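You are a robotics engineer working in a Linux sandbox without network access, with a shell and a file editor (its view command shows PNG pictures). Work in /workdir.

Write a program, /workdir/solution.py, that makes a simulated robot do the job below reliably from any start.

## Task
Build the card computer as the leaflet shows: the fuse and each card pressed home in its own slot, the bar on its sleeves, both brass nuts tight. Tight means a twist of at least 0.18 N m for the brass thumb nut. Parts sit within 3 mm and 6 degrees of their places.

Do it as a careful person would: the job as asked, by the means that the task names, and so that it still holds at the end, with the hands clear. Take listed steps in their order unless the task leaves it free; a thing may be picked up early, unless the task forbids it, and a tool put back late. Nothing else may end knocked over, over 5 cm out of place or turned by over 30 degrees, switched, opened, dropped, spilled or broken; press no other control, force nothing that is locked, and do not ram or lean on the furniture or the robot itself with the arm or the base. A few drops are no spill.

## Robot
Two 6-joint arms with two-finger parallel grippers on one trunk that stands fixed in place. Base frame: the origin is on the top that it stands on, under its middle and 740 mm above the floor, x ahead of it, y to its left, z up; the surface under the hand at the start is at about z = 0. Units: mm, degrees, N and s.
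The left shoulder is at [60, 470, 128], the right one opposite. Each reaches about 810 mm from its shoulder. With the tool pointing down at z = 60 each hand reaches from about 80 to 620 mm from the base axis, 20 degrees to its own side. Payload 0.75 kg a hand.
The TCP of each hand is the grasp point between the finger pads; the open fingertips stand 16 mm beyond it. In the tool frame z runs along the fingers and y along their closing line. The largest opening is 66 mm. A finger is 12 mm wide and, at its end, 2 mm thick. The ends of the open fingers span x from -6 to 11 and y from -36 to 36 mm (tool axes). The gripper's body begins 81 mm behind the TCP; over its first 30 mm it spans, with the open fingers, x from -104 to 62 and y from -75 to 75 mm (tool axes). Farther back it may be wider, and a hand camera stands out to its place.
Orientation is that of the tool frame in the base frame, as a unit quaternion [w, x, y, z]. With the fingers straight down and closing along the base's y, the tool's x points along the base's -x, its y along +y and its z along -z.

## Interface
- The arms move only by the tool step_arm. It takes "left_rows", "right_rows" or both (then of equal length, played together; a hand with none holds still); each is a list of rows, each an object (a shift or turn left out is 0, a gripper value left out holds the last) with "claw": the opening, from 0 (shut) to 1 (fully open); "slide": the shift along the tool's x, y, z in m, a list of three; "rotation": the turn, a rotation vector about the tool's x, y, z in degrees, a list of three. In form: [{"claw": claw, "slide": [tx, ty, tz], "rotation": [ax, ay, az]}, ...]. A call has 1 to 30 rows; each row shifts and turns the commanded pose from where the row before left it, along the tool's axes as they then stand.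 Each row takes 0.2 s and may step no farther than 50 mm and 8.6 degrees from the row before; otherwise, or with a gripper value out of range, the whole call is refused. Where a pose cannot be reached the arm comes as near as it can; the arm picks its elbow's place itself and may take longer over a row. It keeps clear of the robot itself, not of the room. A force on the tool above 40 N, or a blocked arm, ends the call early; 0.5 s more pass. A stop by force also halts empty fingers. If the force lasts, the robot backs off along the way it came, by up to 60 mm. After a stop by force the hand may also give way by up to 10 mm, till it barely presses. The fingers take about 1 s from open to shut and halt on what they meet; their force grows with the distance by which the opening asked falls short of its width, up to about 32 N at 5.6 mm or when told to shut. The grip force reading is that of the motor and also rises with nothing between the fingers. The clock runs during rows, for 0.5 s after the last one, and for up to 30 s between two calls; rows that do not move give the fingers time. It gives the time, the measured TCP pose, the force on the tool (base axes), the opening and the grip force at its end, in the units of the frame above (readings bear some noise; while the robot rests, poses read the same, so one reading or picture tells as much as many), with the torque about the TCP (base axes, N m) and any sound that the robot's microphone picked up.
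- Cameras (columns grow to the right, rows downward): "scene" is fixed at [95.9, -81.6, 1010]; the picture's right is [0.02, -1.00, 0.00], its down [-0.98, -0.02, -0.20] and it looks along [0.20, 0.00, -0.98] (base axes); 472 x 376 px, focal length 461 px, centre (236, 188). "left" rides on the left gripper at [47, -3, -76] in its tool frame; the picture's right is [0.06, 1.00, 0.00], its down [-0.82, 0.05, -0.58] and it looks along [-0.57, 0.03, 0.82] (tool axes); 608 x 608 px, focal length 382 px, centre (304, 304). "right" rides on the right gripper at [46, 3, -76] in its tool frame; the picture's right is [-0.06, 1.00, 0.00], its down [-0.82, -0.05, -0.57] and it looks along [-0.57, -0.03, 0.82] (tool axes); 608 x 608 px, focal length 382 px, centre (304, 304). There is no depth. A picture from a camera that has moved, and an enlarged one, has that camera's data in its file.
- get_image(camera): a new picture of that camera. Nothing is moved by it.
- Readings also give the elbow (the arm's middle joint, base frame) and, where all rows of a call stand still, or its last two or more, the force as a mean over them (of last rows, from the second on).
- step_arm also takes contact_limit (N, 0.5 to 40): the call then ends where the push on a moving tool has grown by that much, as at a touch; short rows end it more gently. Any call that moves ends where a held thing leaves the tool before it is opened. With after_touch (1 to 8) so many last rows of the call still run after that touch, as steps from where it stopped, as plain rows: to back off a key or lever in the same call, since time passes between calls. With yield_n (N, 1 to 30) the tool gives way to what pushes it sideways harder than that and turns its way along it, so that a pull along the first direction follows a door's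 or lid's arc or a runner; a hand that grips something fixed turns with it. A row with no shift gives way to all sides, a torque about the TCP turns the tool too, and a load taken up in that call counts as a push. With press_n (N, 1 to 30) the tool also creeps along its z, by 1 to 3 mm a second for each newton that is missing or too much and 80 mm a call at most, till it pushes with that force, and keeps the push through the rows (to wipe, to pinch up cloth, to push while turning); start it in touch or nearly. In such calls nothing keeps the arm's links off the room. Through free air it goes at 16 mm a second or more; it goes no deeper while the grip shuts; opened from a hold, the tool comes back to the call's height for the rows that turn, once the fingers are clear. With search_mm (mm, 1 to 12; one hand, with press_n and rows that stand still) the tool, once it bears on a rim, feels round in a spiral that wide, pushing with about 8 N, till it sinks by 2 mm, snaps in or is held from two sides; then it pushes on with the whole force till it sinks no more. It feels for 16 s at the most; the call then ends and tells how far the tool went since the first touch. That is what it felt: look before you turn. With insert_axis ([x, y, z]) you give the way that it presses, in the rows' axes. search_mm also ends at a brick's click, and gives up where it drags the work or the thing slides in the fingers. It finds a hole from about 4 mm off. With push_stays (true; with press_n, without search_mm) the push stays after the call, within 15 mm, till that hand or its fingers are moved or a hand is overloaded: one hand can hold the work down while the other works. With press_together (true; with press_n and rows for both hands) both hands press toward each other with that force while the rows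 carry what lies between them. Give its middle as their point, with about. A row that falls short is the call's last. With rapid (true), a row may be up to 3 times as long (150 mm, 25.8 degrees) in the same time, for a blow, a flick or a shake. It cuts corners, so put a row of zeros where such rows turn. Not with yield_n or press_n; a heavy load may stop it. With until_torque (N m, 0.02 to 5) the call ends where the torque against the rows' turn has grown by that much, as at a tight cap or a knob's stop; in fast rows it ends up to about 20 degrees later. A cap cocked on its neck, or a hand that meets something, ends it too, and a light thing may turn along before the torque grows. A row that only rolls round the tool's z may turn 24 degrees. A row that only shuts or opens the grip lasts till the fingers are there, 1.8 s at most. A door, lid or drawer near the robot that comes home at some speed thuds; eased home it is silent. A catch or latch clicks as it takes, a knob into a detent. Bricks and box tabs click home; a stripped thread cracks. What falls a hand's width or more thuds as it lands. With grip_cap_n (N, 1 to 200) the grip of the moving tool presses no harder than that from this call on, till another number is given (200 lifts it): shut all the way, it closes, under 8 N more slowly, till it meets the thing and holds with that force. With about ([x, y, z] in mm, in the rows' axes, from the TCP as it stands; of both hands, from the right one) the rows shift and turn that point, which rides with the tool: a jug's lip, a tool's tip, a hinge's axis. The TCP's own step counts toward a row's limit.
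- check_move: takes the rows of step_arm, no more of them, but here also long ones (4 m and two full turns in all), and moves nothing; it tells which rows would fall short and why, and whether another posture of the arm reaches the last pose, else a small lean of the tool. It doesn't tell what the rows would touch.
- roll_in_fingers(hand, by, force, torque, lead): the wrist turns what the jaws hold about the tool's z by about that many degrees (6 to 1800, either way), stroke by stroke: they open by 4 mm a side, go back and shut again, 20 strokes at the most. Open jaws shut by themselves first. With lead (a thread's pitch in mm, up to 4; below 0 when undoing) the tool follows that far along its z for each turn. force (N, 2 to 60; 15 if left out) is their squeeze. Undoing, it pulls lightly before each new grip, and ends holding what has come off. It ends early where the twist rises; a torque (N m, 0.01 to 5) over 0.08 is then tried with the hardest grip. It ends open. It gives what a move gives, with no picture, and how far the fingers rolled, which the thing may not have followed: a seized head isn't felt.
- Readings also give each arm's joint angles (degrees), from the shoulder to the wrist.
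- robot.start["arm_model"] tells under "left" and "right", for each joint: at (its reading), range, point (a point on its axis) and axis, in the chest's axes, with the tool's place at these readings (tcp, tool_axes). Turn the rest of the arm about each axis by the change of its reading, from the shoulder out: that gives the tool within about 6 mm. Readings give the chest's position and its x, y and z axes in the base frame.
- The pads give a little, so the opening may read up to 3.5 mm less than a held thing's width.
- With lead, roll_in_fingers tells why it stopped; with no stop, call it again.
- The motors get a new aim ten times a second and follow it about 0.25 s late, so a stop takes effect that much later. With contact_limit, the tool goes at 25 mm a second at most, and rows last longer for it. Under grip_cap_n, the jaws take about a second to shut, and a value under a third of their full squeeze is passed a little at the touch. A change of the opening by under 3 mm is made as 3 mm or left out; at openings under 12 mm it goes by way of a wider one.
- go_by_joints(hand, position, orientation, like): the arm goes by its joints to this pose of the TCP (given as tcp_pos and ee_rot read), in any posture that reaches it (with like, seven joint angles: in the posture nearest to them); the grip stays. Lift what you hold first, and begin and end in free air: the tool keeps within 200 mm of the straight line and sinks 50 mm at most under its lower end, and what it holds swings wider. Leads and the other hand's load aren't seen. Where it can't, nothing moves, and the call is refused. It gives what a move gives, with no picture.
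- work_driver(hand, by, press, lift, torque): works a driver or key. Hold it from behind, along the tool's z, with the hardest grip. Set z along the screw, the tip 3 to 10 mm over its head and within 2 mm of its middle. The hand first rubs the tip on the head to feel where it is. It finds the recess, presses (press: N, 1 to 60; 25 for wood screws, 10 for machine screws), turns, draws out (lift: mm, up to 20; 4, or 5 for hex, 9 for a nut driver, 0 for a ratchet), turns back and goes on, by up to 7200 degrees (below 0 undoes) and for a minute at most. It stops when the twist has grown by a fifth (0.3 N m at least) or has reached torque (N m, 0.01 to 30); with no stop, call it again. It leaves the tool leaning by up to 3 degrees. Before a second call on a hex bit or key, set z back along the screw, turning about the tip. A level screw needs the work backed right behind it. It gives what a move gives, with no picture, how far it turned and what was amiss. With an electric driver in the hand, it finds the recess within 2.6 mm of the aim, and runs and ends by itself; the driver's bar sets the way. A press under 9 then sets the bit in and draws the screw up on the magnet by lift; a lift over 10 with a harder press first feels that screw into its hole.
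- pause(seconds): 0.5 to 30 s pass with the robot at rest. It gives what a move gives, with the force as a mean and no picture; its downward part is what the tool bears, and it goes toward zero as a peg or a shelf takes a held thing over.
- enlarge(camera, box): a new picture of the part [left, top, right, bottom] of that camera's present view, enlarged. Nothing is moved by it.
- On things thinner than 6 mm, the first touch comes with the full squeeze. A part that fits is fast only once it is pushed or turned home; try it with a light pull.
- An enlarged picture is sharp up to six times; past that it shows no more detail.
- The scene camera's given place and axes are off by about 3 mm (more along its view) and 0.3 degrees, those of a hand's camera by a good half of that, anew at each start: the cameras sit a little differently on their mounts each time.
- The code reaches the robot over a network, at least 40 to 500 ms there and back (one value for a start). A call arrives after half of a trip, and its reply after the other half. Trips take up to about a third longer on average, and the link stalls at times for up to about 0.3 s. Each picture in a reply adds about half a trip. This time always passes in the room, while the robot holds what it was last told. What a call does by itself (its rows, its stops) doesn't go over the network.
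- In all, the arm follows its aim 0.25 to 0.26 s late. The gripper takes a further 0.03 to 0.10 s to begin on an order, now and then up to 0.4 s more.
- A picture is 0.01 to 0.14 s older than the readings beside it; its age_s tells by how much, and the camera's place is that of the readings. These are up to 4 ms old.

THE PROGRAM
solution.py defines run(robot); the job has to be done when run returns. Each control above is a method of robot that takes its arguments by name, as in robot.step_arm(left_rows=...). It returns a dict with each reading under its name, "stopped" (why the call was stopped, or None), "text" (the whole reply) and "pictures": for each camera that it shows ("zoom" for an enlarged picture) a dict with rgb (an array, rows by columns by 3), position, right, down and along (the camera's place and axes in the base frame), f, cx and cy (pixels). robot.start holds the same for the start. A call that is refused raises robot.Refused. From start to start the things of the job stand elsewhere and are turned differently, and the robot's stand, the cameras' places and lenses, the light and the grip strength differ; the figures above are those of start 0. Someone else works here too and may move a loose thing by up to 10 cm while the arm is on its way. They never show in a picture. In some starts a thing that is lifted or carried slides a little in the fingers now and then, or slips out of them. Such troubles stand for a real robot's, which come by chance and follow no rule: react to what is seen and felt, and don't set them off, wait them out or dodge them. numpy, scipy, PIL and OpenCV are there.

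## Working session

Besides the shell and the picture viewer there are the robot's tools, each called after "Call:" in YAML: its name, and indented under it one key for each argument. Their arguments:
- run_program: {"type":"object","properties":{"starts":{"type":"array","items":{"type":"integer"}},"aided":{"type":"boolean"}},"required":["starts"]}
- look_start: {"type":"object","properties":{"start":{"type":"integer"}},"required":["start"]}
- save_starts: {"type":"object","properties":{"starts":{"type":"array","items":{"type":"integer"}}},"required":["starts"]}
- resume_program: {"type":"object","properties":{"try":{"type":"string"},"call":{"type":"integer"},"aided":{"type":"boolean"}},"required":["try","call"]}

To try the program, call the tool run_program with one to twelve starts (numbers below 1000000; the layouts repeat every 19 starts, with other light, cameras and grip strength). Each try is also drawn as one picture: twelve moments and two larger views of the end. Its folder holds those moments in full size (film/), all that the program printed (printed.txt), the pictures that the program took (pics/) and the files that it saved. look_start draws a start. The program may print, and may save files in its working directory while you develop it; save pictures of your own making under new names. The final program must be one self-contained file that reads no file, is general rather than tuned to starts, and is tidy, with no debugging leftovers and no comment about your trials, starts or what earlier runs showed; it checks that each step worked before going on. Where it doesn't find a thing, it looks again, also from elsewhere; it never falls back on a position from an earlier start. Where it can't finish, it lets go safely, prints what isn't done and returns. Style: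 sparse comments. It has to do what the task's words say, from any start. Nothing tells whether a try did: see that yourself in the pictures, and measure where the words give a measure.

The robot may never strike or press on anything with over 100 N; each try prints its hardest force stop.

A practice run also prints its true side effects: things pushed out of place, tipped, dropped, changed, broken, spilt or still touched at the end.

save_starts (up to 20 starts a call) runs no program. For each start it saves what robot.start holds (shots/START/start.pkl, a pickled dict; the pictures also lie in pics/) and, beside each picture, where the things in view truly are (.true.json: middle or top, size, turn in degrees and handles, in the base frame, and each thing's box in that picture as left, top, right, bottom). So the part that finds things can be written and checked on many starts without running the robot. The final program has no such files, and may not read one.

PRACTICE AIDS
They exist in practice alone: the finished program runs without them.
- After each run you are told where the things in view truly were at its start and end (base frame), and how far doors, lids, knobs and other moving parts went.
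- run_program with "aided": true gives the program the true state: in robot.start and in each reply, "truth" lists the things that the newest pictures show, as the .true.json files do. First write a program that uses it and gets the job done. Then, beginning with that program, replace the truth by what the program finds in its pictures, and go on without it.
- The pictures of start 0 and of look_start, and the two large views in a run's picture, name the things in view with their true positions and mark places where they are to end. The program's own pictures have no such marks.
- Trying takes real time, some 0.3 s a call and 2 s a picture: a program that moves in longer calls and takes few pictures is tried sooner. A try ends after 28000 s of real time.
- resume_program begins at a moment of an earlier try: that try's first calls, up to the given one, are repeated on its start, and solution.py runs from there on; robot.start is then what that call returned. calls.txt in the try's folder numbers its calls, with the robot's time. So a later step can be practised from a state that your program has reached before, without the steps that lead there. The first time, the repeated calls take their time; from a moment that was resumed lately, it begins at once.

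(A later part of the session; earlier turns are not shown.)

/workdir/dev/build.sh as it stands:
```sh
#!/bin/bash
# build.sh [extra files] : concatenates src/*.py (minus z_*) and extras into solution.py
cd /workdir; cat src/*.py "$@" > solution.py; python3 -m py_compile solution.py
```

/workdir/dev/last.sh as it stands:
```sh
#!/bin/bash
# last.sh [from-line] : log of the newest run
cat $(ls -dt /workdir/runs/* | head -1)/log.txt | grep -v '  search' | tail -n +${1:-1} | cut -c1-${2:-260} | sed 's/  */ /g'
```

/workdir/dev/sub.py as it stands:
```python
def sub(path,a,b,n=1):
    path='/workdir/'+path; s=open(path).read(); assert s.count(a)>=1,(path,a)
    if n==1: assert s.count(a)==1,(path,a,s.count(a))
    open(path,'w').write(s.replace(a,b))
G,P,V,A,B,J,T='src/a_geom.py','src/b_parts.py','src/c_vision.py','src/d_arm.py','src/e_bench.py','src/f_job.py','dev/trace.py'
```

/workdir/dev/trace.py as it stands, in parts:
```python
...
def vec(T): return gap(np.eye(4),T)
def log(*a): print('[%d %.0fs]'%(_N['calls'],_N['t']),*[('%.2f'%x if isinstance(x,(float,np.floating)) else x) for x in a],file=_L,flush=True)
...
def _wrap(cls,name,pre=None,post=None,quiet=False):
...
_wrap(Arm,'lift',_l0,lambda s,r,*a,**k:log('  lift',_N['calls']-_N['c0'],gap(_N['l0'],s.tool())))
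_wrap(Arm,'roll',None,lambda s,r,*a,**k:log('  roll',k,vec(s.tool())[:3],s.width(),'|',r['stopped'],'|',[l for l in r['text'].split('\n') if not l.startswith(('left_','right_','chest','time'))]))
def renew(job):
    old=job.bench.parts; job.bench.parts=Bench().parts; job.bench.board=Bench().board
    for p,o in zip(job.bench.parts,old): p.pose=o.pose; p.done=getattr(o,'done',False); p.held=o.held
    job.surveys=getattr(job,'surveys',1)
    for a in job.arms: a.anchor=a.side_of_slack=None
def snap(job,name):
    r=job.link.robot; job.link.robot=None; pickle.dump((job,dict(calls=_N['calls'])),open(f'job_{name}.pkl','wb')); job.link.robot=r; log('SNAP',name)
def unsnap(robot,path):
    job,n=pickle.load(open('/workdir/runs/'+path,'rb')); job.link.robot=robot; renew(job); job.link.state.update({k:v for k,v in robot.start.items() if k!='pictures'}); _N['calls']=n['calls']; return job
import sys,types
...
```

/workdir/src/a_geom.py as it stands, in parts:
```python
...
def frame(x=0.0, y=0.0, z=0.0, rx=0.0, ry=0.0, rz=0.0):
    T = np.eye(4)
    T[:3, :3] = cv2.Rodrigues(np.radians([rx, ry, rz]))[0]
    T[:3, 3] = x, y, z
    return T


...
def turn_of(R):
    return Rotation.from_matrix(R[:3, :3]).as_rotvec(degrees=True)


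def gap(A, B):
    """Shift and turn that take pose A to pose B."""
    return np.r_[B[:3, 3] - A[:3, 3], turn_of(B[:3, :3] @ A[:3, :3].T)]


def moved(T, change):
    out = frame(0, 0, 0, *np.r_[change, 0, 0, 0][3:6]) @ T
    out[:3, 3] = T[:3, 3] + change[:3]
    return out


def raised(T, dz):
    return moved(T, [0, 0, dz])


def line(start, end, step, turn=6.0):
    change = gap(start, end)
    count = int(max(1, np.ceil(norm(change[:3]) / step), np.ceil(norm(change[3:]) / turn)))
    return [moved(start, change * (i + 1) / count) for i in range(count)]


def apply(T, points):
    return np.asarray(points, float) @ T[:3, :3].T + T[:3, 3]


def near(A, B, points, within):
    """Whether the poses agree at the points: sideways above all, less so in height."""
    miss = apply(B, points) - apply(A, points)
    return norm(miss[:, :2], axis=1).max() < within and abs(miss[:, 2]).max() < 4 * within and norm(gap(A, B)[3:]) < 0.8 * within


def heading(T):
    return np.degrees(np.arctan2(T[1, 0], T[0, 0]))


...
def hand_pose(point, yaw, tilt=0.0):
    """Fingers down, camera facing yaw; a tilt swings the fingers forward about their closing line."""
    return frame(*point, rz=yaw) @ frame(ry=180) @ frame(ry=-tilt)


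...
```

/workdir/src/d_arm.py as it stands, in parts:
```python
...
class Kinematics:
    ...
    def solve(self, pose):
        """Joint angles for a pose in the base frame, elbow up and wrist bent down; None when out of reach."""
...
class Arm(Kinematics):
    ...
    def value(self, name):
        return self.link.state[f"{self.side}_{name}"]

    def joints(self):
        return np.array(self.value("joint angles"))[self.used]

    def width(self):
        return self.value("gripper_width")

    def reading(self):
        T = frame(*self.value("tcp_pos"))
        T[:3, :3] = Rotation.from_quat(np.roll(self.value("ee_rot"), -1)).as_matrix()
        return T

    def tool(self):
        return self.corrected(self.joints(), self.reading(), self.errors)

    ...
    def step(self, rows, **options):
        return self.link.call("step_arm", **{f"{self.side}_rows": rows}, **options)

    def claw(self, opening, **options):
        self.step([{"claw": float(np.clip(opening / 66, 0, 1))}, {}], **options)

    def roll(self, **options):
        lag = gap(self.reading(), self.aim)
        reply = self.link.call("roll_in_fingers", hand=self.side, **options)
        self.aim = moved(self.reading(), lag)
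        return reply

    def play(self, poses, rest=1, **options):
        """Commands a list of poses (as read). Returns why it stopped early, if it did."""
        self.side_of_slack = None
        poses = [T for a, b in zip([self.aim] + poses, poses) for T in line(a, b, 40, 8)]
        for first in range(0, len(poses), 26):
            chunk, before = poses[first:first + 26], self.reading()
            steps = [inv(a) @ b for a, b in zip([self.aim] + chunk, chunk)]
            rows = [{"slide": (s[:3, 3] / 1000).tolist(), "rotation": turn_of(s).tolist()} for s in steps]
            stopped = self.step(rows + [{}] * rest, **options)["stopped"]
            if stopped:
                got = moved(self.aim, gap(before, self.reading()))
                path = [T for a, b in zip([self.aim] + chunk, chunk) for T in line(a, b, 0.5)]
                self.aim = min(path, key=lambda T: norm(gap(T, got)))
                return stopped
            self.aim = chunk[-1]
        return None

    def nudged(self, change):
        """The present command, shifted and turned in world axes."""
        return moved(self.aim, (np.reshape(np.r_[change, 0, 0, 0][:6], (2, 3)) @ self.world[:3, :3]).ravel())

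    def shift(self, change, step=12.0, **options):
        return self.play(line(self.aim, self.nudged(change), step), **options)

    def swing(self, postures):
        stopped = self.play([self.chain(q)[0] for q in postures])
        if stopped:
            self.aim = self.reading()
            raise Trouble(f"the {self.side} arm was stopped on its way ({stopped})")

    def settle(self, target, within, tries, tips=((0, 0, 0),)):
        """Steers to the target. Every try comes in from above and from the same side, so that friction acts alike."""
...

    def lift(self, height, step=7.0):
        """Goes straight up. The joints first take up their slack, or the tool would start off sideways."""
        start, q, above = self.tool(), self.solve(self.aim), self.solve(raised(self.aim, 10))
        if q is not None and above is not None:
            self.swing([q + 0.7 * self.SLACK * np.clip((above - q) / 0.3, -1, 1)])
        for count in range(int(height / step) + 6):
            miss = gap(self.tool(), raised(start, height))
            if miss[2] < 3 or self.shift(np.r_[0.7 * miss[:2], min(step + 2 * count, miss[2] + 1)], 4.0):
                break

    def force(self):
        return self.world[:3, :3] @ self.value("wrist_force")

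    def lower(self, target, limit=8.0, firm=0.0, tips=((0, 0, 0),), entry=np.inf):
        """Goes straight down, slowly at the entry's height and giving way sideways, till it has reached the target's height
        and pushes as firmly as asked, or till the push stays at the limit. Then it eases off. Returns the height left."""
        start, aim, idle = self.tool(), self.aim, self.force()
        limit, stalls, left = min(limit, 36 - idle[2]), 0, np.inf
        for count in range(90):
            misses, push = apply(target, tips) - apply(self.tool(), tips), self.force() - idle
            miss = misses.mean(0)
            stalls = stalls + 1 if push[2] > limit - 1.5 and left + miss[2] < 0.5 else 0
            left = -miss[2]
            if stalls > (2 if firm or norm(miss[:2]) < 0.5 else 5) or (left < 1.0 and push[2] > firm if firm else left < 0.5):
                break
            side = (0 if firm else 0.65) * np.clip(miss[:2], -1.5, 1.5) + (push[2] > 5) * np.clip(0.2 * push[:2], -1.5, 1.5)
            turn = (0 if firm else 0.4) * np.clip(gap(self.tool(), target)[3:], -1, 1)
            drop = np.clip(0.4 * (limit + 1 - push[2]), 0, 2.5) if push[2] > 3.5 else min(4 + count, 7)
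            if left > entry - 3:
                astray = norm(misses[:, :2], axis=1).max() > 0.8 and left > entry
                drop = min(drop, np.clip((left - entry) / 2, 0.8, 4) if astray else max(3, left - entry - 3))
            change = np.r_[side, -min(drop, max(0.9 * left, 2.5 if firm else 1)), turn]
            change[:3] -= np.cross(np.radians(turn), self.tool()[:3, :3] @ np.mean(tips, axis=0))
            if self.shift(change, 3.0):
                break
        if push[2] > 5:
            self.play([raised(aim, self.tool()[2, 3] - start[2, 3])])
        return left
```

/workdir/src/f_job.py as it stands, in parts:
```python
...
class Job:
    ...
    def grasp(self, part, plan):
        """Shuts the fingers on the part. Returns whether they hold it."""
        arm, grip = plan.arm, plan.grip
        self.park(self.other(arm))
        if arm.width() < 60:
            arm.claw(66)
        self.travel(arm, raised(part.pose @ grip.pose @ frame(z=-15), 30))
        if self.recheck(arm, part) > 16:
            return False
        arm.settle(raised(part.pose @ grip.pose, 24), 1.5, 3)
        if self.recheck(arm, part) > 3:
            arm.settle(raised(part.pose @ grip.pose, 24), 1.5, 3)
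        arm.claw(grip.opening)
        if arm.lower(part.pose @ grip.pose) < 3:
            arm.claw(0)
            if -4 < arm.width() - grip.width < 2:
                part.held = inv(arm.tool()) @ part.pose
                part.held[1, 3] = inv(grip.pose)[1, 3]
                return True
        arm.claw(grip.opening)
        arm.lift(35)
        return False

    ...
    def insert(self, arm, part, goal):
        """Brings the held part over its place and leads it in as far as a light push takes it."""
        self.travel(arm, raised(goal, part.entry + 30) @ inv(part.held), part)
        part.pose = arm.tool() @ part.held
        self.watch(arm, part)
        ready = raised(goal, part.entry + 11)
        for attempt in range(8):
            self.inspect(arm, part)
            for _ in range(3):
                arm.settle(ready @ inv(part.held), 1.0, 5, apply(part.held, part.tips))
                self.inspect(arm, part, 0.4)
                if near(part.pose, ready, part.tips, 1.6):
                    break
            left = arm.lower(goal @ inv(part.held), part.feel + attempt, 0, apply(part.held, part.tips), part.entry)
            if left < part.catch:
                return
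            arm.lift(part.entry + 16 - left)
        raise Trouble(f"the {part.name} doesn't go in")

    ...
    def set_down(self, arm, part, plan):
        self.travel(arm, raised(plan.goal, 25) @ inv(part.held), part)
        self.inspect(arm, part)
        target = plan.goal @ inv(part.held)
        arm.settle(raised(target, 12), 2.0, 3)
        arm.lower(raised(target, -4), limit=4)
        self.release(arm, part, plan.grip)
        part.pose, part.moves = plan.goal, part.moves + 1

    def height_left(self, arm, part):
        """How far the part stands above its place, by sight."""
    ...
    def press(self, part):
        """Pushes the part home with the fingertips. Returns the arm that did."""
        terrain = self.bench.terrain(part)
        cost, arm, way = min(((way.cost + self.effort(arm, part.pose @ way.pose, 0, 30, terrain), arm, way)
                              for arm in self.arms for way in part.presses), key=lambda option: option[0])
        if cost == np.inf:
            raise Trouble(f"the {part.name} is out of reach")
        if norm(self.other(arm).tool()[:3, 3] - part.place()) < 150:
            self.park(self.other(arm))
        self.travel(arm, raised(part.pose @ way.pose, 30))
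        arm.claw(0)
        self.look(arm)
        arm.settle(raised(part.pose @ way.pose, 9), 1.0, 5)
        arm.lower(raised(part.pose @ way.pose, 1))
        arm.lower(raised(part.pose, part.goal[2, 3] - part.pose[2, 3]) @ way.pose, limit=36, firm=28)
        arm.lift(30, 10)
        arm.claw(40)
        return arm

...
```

```bash
cd /workdir; dev/last.sh 1 300 | sed 's/^\[\([0-9]*\) [0-9]*s\]/\1/; s/None//' | awk 'NF>5 || /force/'
```

```text
614 1 [111.8 -0.4 121.4] [ 1.2 1.7 -8.8] [0.15, 0.02, 0.02, 0.15, 0.02, 0.02, 0.15, 0.02, 0.02, 0.15, 0.02, 0.02, 0.15, 0.02, 0.02, 0.15, 0.02, 0.02, 0.15, 0.02, 0.02, 0.15, 0.02, 0.02, 0.15, 0.02, 0.02, 0.15, 0.02, 0.02] [ -2.2 -14.6 -7.9 -2.6 1.6 -1.3]
615 1 [111.8 -0.4 121.4] [ 0.6 3.6 -9. ] [0.13, 0.04, -0.03, 0.13, 0.04, -0.03, 0.13, 0.04, -0.03, 0.13, 0.04, -0.03, 0.13, 0.04, -0.03, 0.13, 0.04, -0.03, 0.13, 0.04, -0.03, 0.13, 0.04, -0.03, 0.13, 0.04, -0.03, 0.13, 0.04, -0.03] [ -2.2 -14.6 -7.9 -2.6 1.6 -1.3]
616 1 [111.8 -0.4 121.4] [ 0.5 1.3 -9.8] [0.12, 0.0, -0.03, 0.12, 0.0, -0.03, 0.12, 0.0, -0.03, 0.12, 0.0, -0.03, 0.12, 0.0, -0.03, 0.12, 0.0, -0.03, 0.12, 0.0, -0.03, 0.12, 0.0, -0.03, 0.12, 0.0, -0.03, 0.12, 0.0, -0.03] [ -2.2 -14.6 -7.9 -2.6 1.6 -1.3]
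617 4 [111.8 -0.4 121.4] [ 1.5 2.5 -9.6] [0.15, 0.06, -0.04, 0.15, 0.06, -0.04, 0.15, 0.06, -0.04, 0.15, 0.06, -0.04, 0.15, 0.06, -0.04, 0.15, 0.06, -0.04, 0.15, 0.06, -0.04, 0.15, 0.06, -0.04, 0.15, 0.06, -0.04, 0.15, 0.06, -0.04] [ -2.2 -14.6 -7.9 -2.6 1.6 -1.3]
618 4 [111.8 -0.4 121.4] [ 1.6 1.8 -8.8] [0.09, 0.03, -0.02, 0.09, 0.03, -0.02, 0.09, 0.03, -0.02, 0.09, 0.03, -0.02, 0.09, 0.03, -0.02, 0.09, 0.03, -0.02, 0.09, 0.03, -0.02, 0.09, 0.03, -0.02, 0.09, 0.03, -0.02, 0.09, 0.03, -0.02] [ -2.2 -14.6 -7.9 -2.6 1.6 -1.3]
619 4 [111.8 -0.4 121.4] [ 2.6 2.5 -11.1] [0.11, 0.04, 0.0, 0.11, 0.04, 0.0, 0.11, 0.04, 0.0, 0.11, 0.04, 0.0, 0.11, 0.04, 0.0, 0.11, 0.04, 0.0, 0.11, 0.04, 0.0, 0.11, 0.04, 0.0, 0.11, 0.04, 0.0, 0.11, 0.04, 0.0] [ -2.2 -14.6 -7.9 -2.6 1.6 -1.3]
619 ['left_wrist_force', 'left_mean force', 'left_finger_force', 'right_wrist_force', 'right_mean force', 'right_finger_force']
619 ['left_mean force: [1.78, -1.12, -0.18]', 'right_mean force: [1.02, 2.24, -9.4]']
620 d1 [111.9 -0.4 121.4] [ 6.2 6.6 -2.6] [0.01, 0.19, 0.0, 0.01, 0.19, 0.0, 0.01, 0.19, 0.0, 0.01, 0.19, 0.0, 0.01, 0.19, 0.0, 0.01, 0.19, 0.0, 0.01, 0.19, 0.0, 0.01, 0.19, 0.0, 0.01, 0.19, 0.0, 0.01, 0.19, 0.0] [ -2.1 -15.3 -2. -2.6 -3.7 -1. ]
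621 3 [111.8 -0.4 121.4] [ 5. 6.1 -4. ] [-0.02, 0.18, -0.02, -0.02, 0.18, -0.02, -0.02, 0.18, -0.02, -0.02, 0.18, -0.02, -0.02, 0.18, -0.02, -0.02, 0.18, -0.02, -0.02, 0.18, -0.02, -0.02, 0.18, -0.02, -0.02, 0.18, -0.02, -0.02, 0.18, -0.02] [ -2.1 -15.3 -2. -2.6 -3.7 -1. ]
622 d1 [111.8 -0.4 121.3] [6.2 7.6 3.3] [-0.13, 0.21, -0.02, -0.13, 0.21, -0.02, -0.13, 0.21, -0.02, -0.13, 0.21, -0.02, -0.13, 0.21, -0.02, -0.13, 0.21, -0.02, -0.13, 0.21, -0.02, -0.13, 0.21, -0.02, -0.13, 0.21, -0.02, -0.13, 0.21, -0.02] [ -2.5 -13.1 -1.4 -1.7 -4.3 -0.2]
623 3 [111.7 -0.4 121.4] [6.7 7.5 1.7] [-0.18, 0.23, -0.02, -0.18, 0.23, -0.02, -0.18, 0.23, -0.02, -0.18, 0.23, -0.02, -0.18, 0.23, -0.02, -0.18, 0.23, -0.02, -0.18, 0.23, -0.02, -0.18, 0.23, -0.02, -0.18, 0.23, -0.02, -0.18, 0.23, -0.02] [ -2.5 -13.1 -1.2 -1.7 -4.5 -0.2]
624 d1 [111.7 -0.4 121.2] [6.3 7.8 5.6] [-0.17, 0.25, 0.0, -0.17, 0.25, 0.0, -0.17, 0.25, 0.0, -0.17, 0.25, 0.0, -0.17, 0.25, 0.0, -0.17, 0.25, 0.0, -0.17, 0.25, 0.0, -0.17, 0.25, 0.0, -0.17, 0.25, 0.0, -0.17, 0.25, 0.0] [ -2.4 -10.6 -1.1 -1.9 -4.6 -0.1]
625 3 [111.7 -0.4 121.3] [6.7 7.3 3.7] [-0.19, 0.23, 0.01, -0.19, 0.23, 0.01, -0.19, 0.23, 0.01, -0.19, 0.23, 0.01, -0.19, 0.23, 0.01, -0.19, 0.23, 0.01, -0.19, 0.23, 0.01, -0.19, 0.23, 0.01, -0.19, 0.23, 0.01, -0.19, 0.23, 0.01] [ -2.4 -10.6 -0.9 -1.9 -4.8 -0.1]
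626 d1 [111.8 -0.4 121.2] [5.7 8.2 6.1] [-0.19, 0.22, 0.0, -0.19, 0.22, 0.0, -0.19, 0.22, 0.0, -0.19, 0.22, 0.0, -0.19, 0.22, 0.0, -0.19, 0.22, 0.0, -0.19, 0.22, 0.0, -0.19, 0.22, 0.0, -0.19, 0.22, 0.0, -0.19, 0.22, 0.0] [-2.8 -8.5 -0.1 -1. -5.5 0.1]
627 3 [111.8 -0.4 121.3] [5.6 6.8 4.7] [-0.14, 0.2, 0.02, -0.14, 0.2, 0.02, -0.14, 0.2, 0.02, -0.14, 0.2, 0.02, -0.14, 0.2, 0.02, -0.14, 0.2, 0.02, -0.14, 0.2, 0.02, -0.14, 0.2, 0.02, -0.14, 0.2, 0.02, -0.14, 0.2, 0.02] [-2.8 -8.5 0.1 -1. -5.7 0.2]
628 d1 [111.7 -0.4 121.2] [3.1 4.3 5.5] [-0.21, 0.23, 0.02, -0.21, 0.23, 0.02, -0.21, 0.23, 0.02, -0.21, 0.23, 0.02, -0.21, 0.23, 0.02, -0.21, 0.23, 0.02, -0.21, 0.23, 0.02, -0.21, 0.23, 0.02, -0.21, 0.23, 0.02, -0.21, 0.23, 0.02] [-2.5 -7.1 2.1 -1.7 -7.6 0.5]
629 3 [111.8 -0.4 121.3] [3.9 4. 5.1] [-0.21, 0.26, 0.0, -0.21, 0.26, 0.0, -0.21, 0.26, 0.0, -0.21, 0.26, 0.0, -0.21, 0.26, 0.0, -0.21, 0.26, 0.0, -0.21, 0.26, 0.0, -0.21, 0.26, 0.0, -0.21, 0.26, 0.0, -0.21, 0.26, 0.0] [-2.5 -7.1 2.3 -1.7 -7.8 0.5]
630 u2 [111.8 -0.4 121.3] [-0.3 -0.3 -1.8] [-0.09, 0.06, 0.05, -0.09, 0.06, 0.05, -0.09, 0.06, 0.05, -0.09, 0.06, 0.05, -0.09, 0.06, 0.05, -0.09, 0.06, 0.05, -0.09, 0.06, 0.05, -0.09, 0.06, 0.05, -0.09, 0.06, 0.05, -0.09, 0.06, 0.05] [-2.5 -7. -2.7 -1.7 -3. 0.3]
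631 u2 [111.7 -0.4 121.4] [ -6.4 -4.7 -10.3] [0.11, -0.11, 0.03, 0.11, -0.11, 0.03, 0.11, -0.11, 0.03, 0.11, -0.11, 0.03, 0.11, -0.11, 0.03, 0.11, -0.11, 0.03, 0.11, -0.11, 0.03, 0.11, -0.11, 0.03, 0.11, -0.11, 0.03, 0.11, -0.11, 0.03] [-2.6 -6.5 -8. -1.7 1.9 0. ]
632 u2 [111.7 -0.4 121.4] [ -7.9 -6.4 -13.3] [0.2, -0.17, 0.02, 0.2, -0.17, 0.02, 0.2, -0.17, 0.02, 0.2, -0.17, 0.02, 0.2, -0.17, 0.02, 0.2, -0.17, 0.02, 0.2, -0.17, 0.02, 0.2, -0.17, 0.02, 0.2, -0.17, 0.02, 0.2, -0.17, 0.02] [ -2.8 -8.1 -10. -1. 4. -0.3]
633 u2 [111.7 -0.4 121.5] [ -6.1 -5.2 -16.6] [0.25, -0.21, 0.02, 0.25, -0.21, 0.02, 0.25, -0.21, 0.02, 0.25, -0.21, 0.02, 0.25, -0.21, 0.02, 0.25, -0.21, 0.02, 0.25, -0.21, 0.02, 0.25, -0.21, 0.02, 0.25, -0.21, 0.02, 0.25, -0.21, 0.02] [ -2.7 -8.6 -13.5 -1.5 7. -0.3]
634 u2 [111.7 -0.4 121.5] [ -4.7 -5.2 -18.8] [0.22, -0.23, 0.03, 0.22, -0.23, 0.03, 0.22, -0.23, 0.03, 0.22, -0.23, 0.03, 0.22, -0.23, 0.03, 0.22, -0.23, 0.03, 0.22, -0.23, 0.03, 0.22, -0.23, 0.03, 0.22, -0.23, 0.03, 0.22, -0.23, 0.03] [ -2.9 -9.8 -16.2 -0.8 9.4 -0.7]
```

```bash
cd /workdir/dev; python3 - <<'E'
from sub import *
sub(G,'''def near(A, B, points, within):
    """Whether the poses agree at the points: sideways above all, less so in height."""
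    miss = apply(B, points) - apply(A, points)
    return norm(miss[:, :2], axis=1).max() < within and abs(miss[:, 2]).max() < 4 * within and norm(gap(A, B)[3:]) < 0.8 * within
''','''def near(A, B, points, within):
    """Whether the poses agree at the points, within so much sideways, in height and in angle."""
    miss = apply(B, points) - apply(A, points)
    return all(np.less([norm(miss[:, :2], axis=1).max(), abs(miss[:, 2]).max(), norm(gap(A, B)[3:])], within))
''')
sub(J,'arm.settle(raised(part.pose @ grip.pose, 24), 1.5, 3)','arm.settle(raised(part.pose @ grip.pose, 24), (1.5, 6, 1.2), 3)',2)
sub(J,'arm.settle(ready @ inv(part.held), 1.0, 5,','arm.settle(ready @ inv(part.held), (1.0, 4, 0.8), 5,')
sub(J,'part.tips, 1.6)','part.tips, (1.6, 6, 1.2))')
sub(J,'raised(target, 12), 2.0, 3)','raised(target, 12), (2, 6, 2), 3)')
sub(J,'way.pose, 9), 1.0, 5)','way.pose, 9), (1.0, 4, 1.5), 5)')
s=open('/workdir/'+A).read()
a=s.index('    def roll('); b=s.index('    def nudged(')
s=s[:a]+'''    def roll(self, to, rate, **options):
        """Turns the last joint to this angle. Returns why it stopped early, if it did."""
        by = to - self.solve(self.aim)[5]
        count, lag = int(abs(by) / rate) + 1, gap(self.reading(), self.aim)
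        stopped = self.step([{"rotation": [0, 0, by / count]}] * count + [{}], **options)["stopped"]
        self.aim = self.reading() if stopped else self.aim @ frame(rz=by)
        if stopped:
            self.play([moved(self.aim, lag[:3])])
        return stopped

    def play(self, poses):
        """Commands a list of poses (as read). Returns why it stopped early, if it did."""
        self.side_of_slack = None
        poses = [T for a, b in zip([self.aim] + poses, poses) for T in line(a, b, 40, 8)]
        for first in range(0, len(poses), 28):
            chunk = poses[first:first + 28]
            steps = [inv(a) @ b for a, b in zip([self.aim] + chunk, chunk)]
            stopped = self.step([{"slide": (s[:3, 3] / 1000).tolist(), "rotation": turn_of(s).tolist()} for s in steps] + [{}])["stopped"]
            self.aim = self.reading() if stopped else chunk[-1]
            if stopped:
                return stopped
        return None

'''+s[b:]
open('/workdir/'+A,'w').write(s)
sub(A,'''    def shift(self, change, step=12.0, **options):
        return self.play(line(self.aim, self.nudged(change), step), **options)
''','''    def shift(self, change, step=12.0):
        return self.play(line(self.aim, self.nudged(change), step))
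''')
sub(A,'''        if stopped:
            self.aim = self.reading()
            raise Trouble''','''        if stopped:
            raise Trouble''')
sub(A,'''    def lift(self''','''    def relax(self):
        """After settling, brings the command to the middle of the joints' slack, so that the hand doesn't creep."""
        if self.side_of_slack is not None:
            self.swing([self.solve(self.aim) + 0.3 * self.SLACK * self.side_of_slack])

    def lift(self''')
sub(A,'start, aim, idle = self.tool(), self.aim, self.force()','lag, idle = self.aim[2, 3] - self.reading()[2, 3], self.force()')
sub(A,'self.play([raised(aim, self.tool()[2, 3] - start[2, 3])])','self.play([raised(self.aim, self.reading()[2, 3] + lag - self.aim[2, 3])])')
sub(A,'np.clip(0.2 * push[:2], -1.5, 1.5)','np.clip(0.15 * push[:2], -1.2, 1.2)')
s=open('/workdir/'+T).read()
a=s.index("_wrap(Arm,'roll'"); b=s.index('def renew')
s=s[:a]+"_wrap(Arm,'roll',None,lambda s,r,to,*a,**k:log('  roll %.0f>%.1f'%(to,s.joints()[5]),vec(s.tool())[:3],'F',s.force(),'T %.2f'%s.value('wrist_torque')[2],s.width()))\n"+s[b:]
open('/workdir/'+T,'w').write(s)
E
cd ..; cat > dev/e14.py <<'E'
def run(robot):
  try:
    job=unsnap(robot,'026_start2/job_m.pkl'); P=job.bench.parts; part=P[10]; arm=job.arms[0]
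    arm.shift([0,0,-5]); point=part.goal[:3,3]+[0,0,21]
    for k in range(14):
        st=arm.roll(150,12,until_torque=0.2)
        if st: break
        arm.claw(40); arm.roll(-150,22)
        target=hand_pose(point,heading(arm.tool())+180)
        if not near(arm.tool(),target,[(0,0,10)],(1.5,2.5,1.5)): arm.settle(target,(1.2,2,1.2),5); arm.relax(); log('   at',arm.tool()[:3,3])
        arm.claw(0)
        if k%3==2:
            part.pose=raised(part.goal,2); job.height_left(arm,part)
    snap(job,'s')
    for k in range(14): arm.roll(arm.solve(arm.aim)[5]+(1.5 if k<10 else 5),12)
    arm.claw(34); part.pose=part.goal; job.height_left(arm,part)
  except Exception: log(traceback.format_exc()[-600:])
E
dev/build.sh dev/trace.py dev/e14.py
```

```text
(no output)
```

Call:
resume_program:
  try: "026_start2"
  call: 613

```text
start 2: the program ran to its end; ended at 1223 s after 82 calls; force stops 0; side effects: none; picture: runs/030_start2/film.png
truly, at the start (base frame, mm): holding bar middle [286.0, -262.0, 18.0], turned -98.0 degrees; spacer sleeve middle [436.0, 133.0, 46.0], turned 79.0 degrees; spacer sleeve middle [427.0, 88.0, 46.0], turned 79.0 degrees; processor card middle [289.0, 90.0, 44.0], turned -102.0 degrees; memory card middle [195.0, 110.0, 44.0], turned -102.0 degrees; program card middle [352.0, 78.0, 44.0], turned -102.0 degrees; video card middle [226.0, 103.0, 44.0], turned -102.0 degrees; sound card middle [320.0, 84.0, 44.0], turned -102.0 degrees; serial card middle [258.0, 97.0, 44.0], turned -102.0 degrees; green blade fuse middle [217.0, -183.0, 4.0], turned 0.0 degrees; brass thumb nut middle [134.0, -161.0, 7.0], turned 100.0 degrees; brass thumb nut middle [161.0, -51.0, 7.0], turned -51.0 degrees; black thumb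 nut middle [335.0, 371.0, 79.0], turned -90.0 degrees; burnt regulator module middle [290.0, 462.0, 29.0], turned -90.0 degrees; red scrap tray middle [405.0, 483.0, 14.0], turned -90.0 degrees; pink bar rest middle [286.0, -262.0, 7.0], turned -98.0 degrees
truly, at the end (base frame, mm): holding bar middle [340.0, -98.0, 94.0], turned -90.0 degrees; spacer sleeve middle [228.0, -97.0, 50.0], turned -60.0 degrees; spacer sleeve middle [452.0, -98.0, 50.0], turned 130.0 degrees; processor card middle [288.0, 89.0, 44.0], turned -102.0 degrees; memory card middle [194.0, 109.0, 44.0], turned -102.0 degrees; program card middle [351.0, 76.0, 44.0], turned -102.0 degrees; video card middle [356.0, -97.0, 52.0], turned -90.0 degrees; sound card middle [388.0, -97.0, 52.0], turned -90.0 degrees; serial card middle [420.0, -97.0, 52.0], turned -90.0 degrees; green blade fuse middle [217.0, -183.0, 4.0], turned 0.0 degrees; brass thumb nut middle [452.0, -97.0, 105.0], turned -170.0 degrees; brass thumb nut middle [161.0, -51.0, 7.0], turned -51.0 degrees; computer leaflet middle [600.0, -122.0, 133.0], turned -88.0 degrees; pink peg holder middle [423.0, 83.0, 13.0], turned -101.0 degrees; pink bar rest middle [286.0, -262.0, 7.0], turned -98.0 degrees; pink card holder middle [274.0, 92.0, 18.0], turned -102.0 degrees
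```

```bash
cd /workdir; dev/last.sh 1 200 | sed 's/^\[\([0-9]*\) [0-9]*s\]/\1/; s/None//'
```

```text
615 roll 150>150.0 [112. 0.6 121. ] F [7.4 9. 0.7] T 0.03 22.30
617 roll -150>-149.4 [112.5 -0.4 120.4] F [7.4 8.4 3. ] T -0.04 40.20
618 claw 0 23.90 31.20
619 roll 150>150.1 [111.9 0.1 120.3] F [-3.3 -2.6 -5.3] T 0.03 23.90
621 roll -150>-149.7 [111.7 -0.8 122.9] F [-3.5 -4.6 -4.1] T -0.03 40.00
625 settle True 4 [-0.5 0.3 0.7 -0. -0.3 0. ]
626 at [110.9 -0.1 118.5]
627 claw 0 23.50 30.70
628 roll 150>150.1 [111.7 -1.5 117.8] F [3.4 1.3 6.3] T 0.02 22.30
630 roll -150>-149.4 [110.5 1. 116.4] F [-1.3 -1.3 -0.5] T -0.01 40.20
632 settle True 2 [ 0.8 -0.7 -1.2 0.2 -0. 0.2]
633 at [110.8 1.1 120.7]
634 claw 0 23.90 31.00
637 fit f001 0.65 113 2 at [112.1 0.1 102. -0. 0. -0. ]
638 roll 150>150.0 [111.8 -0.9 120.2] F [-5.5 -7.7 -6.1] T 0.06 23.70
640 roll -150>-149.5 [110.4 1.6 121.4] F [3.7 3.4 0.4] T -0.03 39.80
643 settle True 3 [ 0.1 1. -0.9 -0.3 -0.1 0. ]
644 at [110. -0.2 123. ]
645 claw 0 23.70 31.60
646 roll 150>149.8 [111.9 0.1 122.3] F [-1.4 -3.8 -0.5] T 0.06 22.30
648 roll -150>-149.7 [110.5 1.2 123.9] F [0.1 0.2 0.8] T -0.03 40.20
653 settle False 5 [ 0.3 0.6 3.8 0.5 -0.4 -0.3]
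654 at [110.8 0.2 115.5]
655 claw 0 23.70 31.50
656 roll 150>149.8 [111.7 -1. 115.3] F [8.1 5.2 1.6] T 0.02 23.70
658 roll -150>-149.6 [109.7 1.1 116.8] F [2.4 2.4 0.2] T -0.02 39.80
663 settle False 5 [-4. 5.1 3.1 0.5 -0. 0.5]
664 at [114.3 -4.5 115.5]
665 claw 0 22.30 31.40
668 fit f002 0.65 102 2 at [111.8 0. 99.5 0. 0.1 0. ]
669 roll 150>149.5 [111.7 -1.2 114.7] F [-2.3 0.2 3.7] T 0.07 22.30
671 roll -150>-149.7 [113.1 -2. 114.1] F [1.9 1.7 1.3] T 0.00 40.20
673 settle True 2 [ 0.5 -0.1 -1.8 -0.2 -0.3 0.1]
674 at [111.1 0.3 121.3]
675 claw 0 23.90 30.50
676 STOP stopped in row 24 (right hand): the torque grew by the amount asked; the commanded pose is now the measured one
677 roll 150>115.9 [112.1 -0.1 121.8] F [ -6.6 -6.7 -15.9] T -0.05 23.90
677 SNAP s
678 roll 118>116.2 [112.3 -0.1 121.8] F [ -3.1 -3.2 -10.9] T 0.14 23.90
679 roll 119>117.8 [112.3 -0.1 122.1] F [ -7.7 -6.6 -14.6] T 0.11 23.90
680 roll 121>119.5 [112.4 -0.2 122.2] F [ -8.2 -8.8 -15.6] T 0.09 23.90
681 roll 122>121.2 [112.3 -0.2 122.5] F [ -8. -8.7 -14.5] T 0.04 23.70
682 roll 124>122.5 [112.4 -0.2 122.7] F [ -8.3 -8.7 -15.4] T 0.08 23.70
683 roll 125>124.8 [112.2 0.2 122.8] F [ -4.2 -4.5 -12. ] T -0.10 23.20
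684 roll 127>126.2 [112.1 0.4 123. ] F [ -5.8 -5.8 -11.6] T -0.06 23.00
685 roll 128>127.7 [112.1 0.7 123.1] F [-3.7 -2.8 -9.6] T -0.02 22.80
686 roll 130>129.2 [112.2 0.4 123.3] F [ -7.5 -6.8 -13.1] T -0.05 22.50
687 roll 131>130.4 [112.2 0.6 123.4] F [ -8.4 -5.9 -11.7] T -0.01 22.50
688 roll 136>134.7 [112.2 0.7 123.6] F [-1.9 -2.9 -7.4] T 0.19 22.30
689 roll 141>139.6 [112.2 0.7 123.6] F [-2.8 -3.9 -8.6] T 0.25 22.30
690 roll 146>144.3 [112.2 0.7 123.7] F [-2.7 -2.6 -7.4] T 0.28 22.30
691 roll 151>149.2 [112.2 0.7 123.8] F [-2.4 -3.5 -8.2] T 0.34 22.30
695 fit f003 0.78 162 2 at [112.1 0.4 99.1 0.2 -0. -0. ]
```

```bash
cd /workdir; ls; wc -l src/*.py dev/*.py; cat dev/build.sh; cat src/a_geom.py
```

```text
__pycache__
dev
pics
runs
shots
solution.py
src
start0
   165 src/a_geom.py
   188 src/b_parts.py
   244 src/c_vision.py
   314 src/d_arm.py
   129 src/e_bench.py
   388 src/f_job.py
    21 dev/b2.py
    45 dev/base0.py
    36 dev/board_fit.py
    39 dev/coarse.py
    17 dev/col.py
    16 dev/cover.py
    16 dev/e1.py
     4 dev/e10.py
     6 dev/e11.py
     7 dev/e12.py
    13 dev/e13.py
    17 dev/e14.py
    10 dev/e15.py
    28 dev/e2.py
    19 dev/e3.py
    30 dev/e4.py
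    21 dev/e5.py
    22 dev/e6.py
    18 dev/e7.py
    17 dev/e8.py
    12 dev/e9.py
    87 dev/fit.py
    24 dev/k1.py
    20 dev/k2.py
    11 dev/k3.py
    13 dev/k4.py
    42 dev/lib.py
    14 dev/m5.py
    28 dev/m_finger.py
    35 dev/m_parts.py
    16 dev/m_parts2.py
    18 dev/m_parts3.py
    10 dev/m_parts4.py
    37 dev/measure.py
     7 dev/mos.py
    11 dev/mp.py
     5 dev/r6.py
     6 dev/r6b.py
    35 dev/reach.py
    15 dev/sfm.py
     8 dev/show.py
     5 dev/sub.py
    18 dev/t1.py
    18 dev/t10.py
    13 dev/t11.py
    15 dev/t12.py
    18 dev/t13.py
    12 dev/t14.py
    41 dev/t2.py
    16 dev/t3.py
    11 dev/t4.py
    22 dev/t5.py
    22 dev/t6.py
    26 dev/t7.py
    13 dev/t8.py
    14 dev/t9.py
    97 dev/trace.py
     6 dev/v1.py
     5 dev/v2.py
    12 dev/views6.py
  2668 total
#!/bin/bash
# build.sh [extra files] : concatenates src/*.py (minus z_*) and extras into solution.py
cd /workdir; cat src/*.py "$@" > solution.py; python3 -m py_compile solution.py
"""Builds the card computer: cards, fuse, sleeves, bar and nuts, in the leaflet's order.

All poses are 4x4 matrices in the frame of the computer's base plate (mm, degrees): x runs from the
processor slot to the serial slot and z = 0 is the bench. The hand cameras are located by fitting
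edge models to their pictures, and the same fits keep correcting the arms' readings.
"""
import collections
import functools
import itertools

import cv2
import numpy as np
from numpy.linalg import inv, norm
from scipy.linalg import block_diag
from scipy.spatial import ConvexHull
from scipy.spatial.transform import Rotation

UP = np.array([0.0, 0.0, 1.0])


class Trouble(Exception):
    pass


# ---------------------------------------------------------------- poses

def frame(x=0.0, y=0.0, z=0.0, rx=0.0, ry=0.0, rz=0.0):
    T = np.eye(4)
    T[:3, :3] = cv2.Rodrigues(np.radians([rx, ry, rz]))[0]
    T[:3, 3] = x, y, z
    return T


def with_axes(point, axes):
    T = frame(*point)
    T[:3, :3] = Rotation.from_matrix(np.transpose(axes)).as_matrix()
    return T


def turn_of(R):
    return Rotation.from_matrix(R[:3, :3]).as_rotvec(degrees=True)


def gap(A, B):
    """Shift and turn that take pose A to pose B."""
    return np.r_[B[:3, 3] - A[:3, 3], turn_of(B[:3, :3] @ A[:3, :3].T)]


def moved(T, change):
    out = frame(0, 0, 0, *np.r_[change, 0, 0, 0][3:6]) @ T
    out[:3, 3] = T[:3, 3] + change[:3]
    return out


def raised(T, dz):
    return moved(T, [0, 0, dz])


def line(start, end, step, turn=6.0):
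    change = gap(start, end)
    count = int(max(1, np.ceil(norm(change[:3]) / step), np.ceil(norm(change[3:]) / turn)))
    return [moved(start, change * (i + 1) / count) for i in range(count)]


def apply(T, points):
    return np.asarray(points, float) @ T[:3, :3].T + T[:3, 3]


def near(A, B, points, within):
    """Whether the poses agree at the points, within so much sideways, in height and in angle."""
    miss = apply(B, points) - apply(A, points)
    return all(np.less([norm(miss[:, :2], axis=1).max(), abs(miss[:, 2]).max(), norm(gap(A, B)[3:])], within))


def heading(T):
    return np.degrees(np.arctan2(T[1, 0], T[0, 0]))


def lean(T):
    return np.degrees(np.arccos(np.clip(T[2, 2], -1, 1)))


def unit(v):
    return v / (norm(v, axis=-1, keepdims=True) + 1e-12)


def angle_about(axis, a, b):
    return np.degrees(np.arctan2(np.linalg.det([axis, a, b]), a @ b - (a @ axis) * (b @ axis)))


def hand_pose(point, yaw, tilt=0.0):
    """Fingers down, camera facing yaw; a tilt swings the fingers forward about their closing line."""
    return frame(*point, rz=yaw) @ frame(ry=180) @ frame(ry=-tilt)


# ---------------------------------------------------------------- solid models

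class Piece:
    """A convex solid of one colour. Edges of a plain piece are not looked for."""

    def __init__(self, points, colour, plain=False):
        self.points = np.array(points, float)
        self.colour = colour
        hull = ConvexHull(self.points)
        faces = hull.equations
        self.triangles = self.points[hull.simplices]
        self.planes = np.unique(faces.round(4) + 0.0, axis=0)
        self.edges = []
        for i, around in enumerate([] if plain else hull.neighbors):
            for k, j in enumerate(around):
                if j > i and faces[i, :3] @ faces[j, :3] < 0.9999:
                    ends = self.points[np.delete(hull.simplices[i], k)]
                    self.edges.append(np.vstack([ends, faces[i, :3], faces[j, :3]]))

    def surface(self, spacing):
        points = []
        for corners in self.triangles:
            n = int(norm(corners - np.roll(corners, 1, 0), axis=1).max() / spacing * 1.3) + 1
            points.append(np.array([(i, j, n - i - j) for i in range(n + 1) for j in range(n + 1 - i)]) / n @ corners)
        points = np.vstack([self.points] + points)
        return np.vstack([self.points, points[np.unique((points / spacing).round(), axis=0, return_index=True)[1]]])


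def box(xs, ys, zs, colour, plain=False):
    return Piece(list(itertools.product(xs, ys, zs)), colour, plain)


def bevelled(xs, ys, zs, bevel, colour):
    corners = box(xs, ys, zs, colour, True).points
    inward = bevel * np.sign(corners.mean(0) - corners)
    return Piece(np.vstack([corners + inward * (1 - axis) for axis in np.eye(3)]), colour)


def cylinder(x, y, radius, zs, colour, plain=False, sides=24):
    a = np.linspace(0, 2 * np.pi, sides, endpoint=False)
    r = radius * 2 / (1 + np.cos(np.pi / sides))
    return Piece([(x + r * np.cos(t), y + r * np.sin(t), z) for t in a for z in zs], colour, plain)


class Shape:
    def __init__(self, pieces):
        self.pieces = pieces
        self.points = np.vstack([p.points for p in pieces])
        self.planes = np.vstack([p.planes for p in pieces]).astype(np.float32)
        counts = [len(p.planes) for p in pieces]
        self.first = np.cumsum([0] + counts[:-1])
        self.owner = np.repeat(np.arange(len(pieces)), counts)
        self.colours = np.array([p.colour for p in pieces], float)
        self.edges = np.array([e for p in pieces for e in p.edges]).reshape(-1, 4, 3)

    def cast(self, pose, origin, rays):
        """Distance to the solid along each ray, and the shaded colour there."""
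        back = inv(pose)
        slope = (rays @ back[:3, :3].T).astype(np.float32) @ self.planes[:, :3].T
        slope[np.abs(slope) < 1e-7] = 1e-7
        t = -(self.planes @ np.r_[apply(back, origin), 1]).astype(np.float32) / slope
        entering = np.where(slope < 0, t, -np.inf)
        enter = np.maximum.reduceat(entering, self.first, axis=1)
        leave = np.minimum.reduceat(np.where(slope > 0, t, np.inf), self.first, axis=1)
        enter[(enter > leave) | (enter < 0)] = np.inf
        piece = enter.argmin(1)
        face = np.where(self.owner == piece[:, None], entering, -np.inf).argmax(1)
        shade = 0.62 + 0.38 * (self.planes[face, :3] @ pose[2, :3])
        return enter.min(1), self.colours[piece] * shade[:, None]
```

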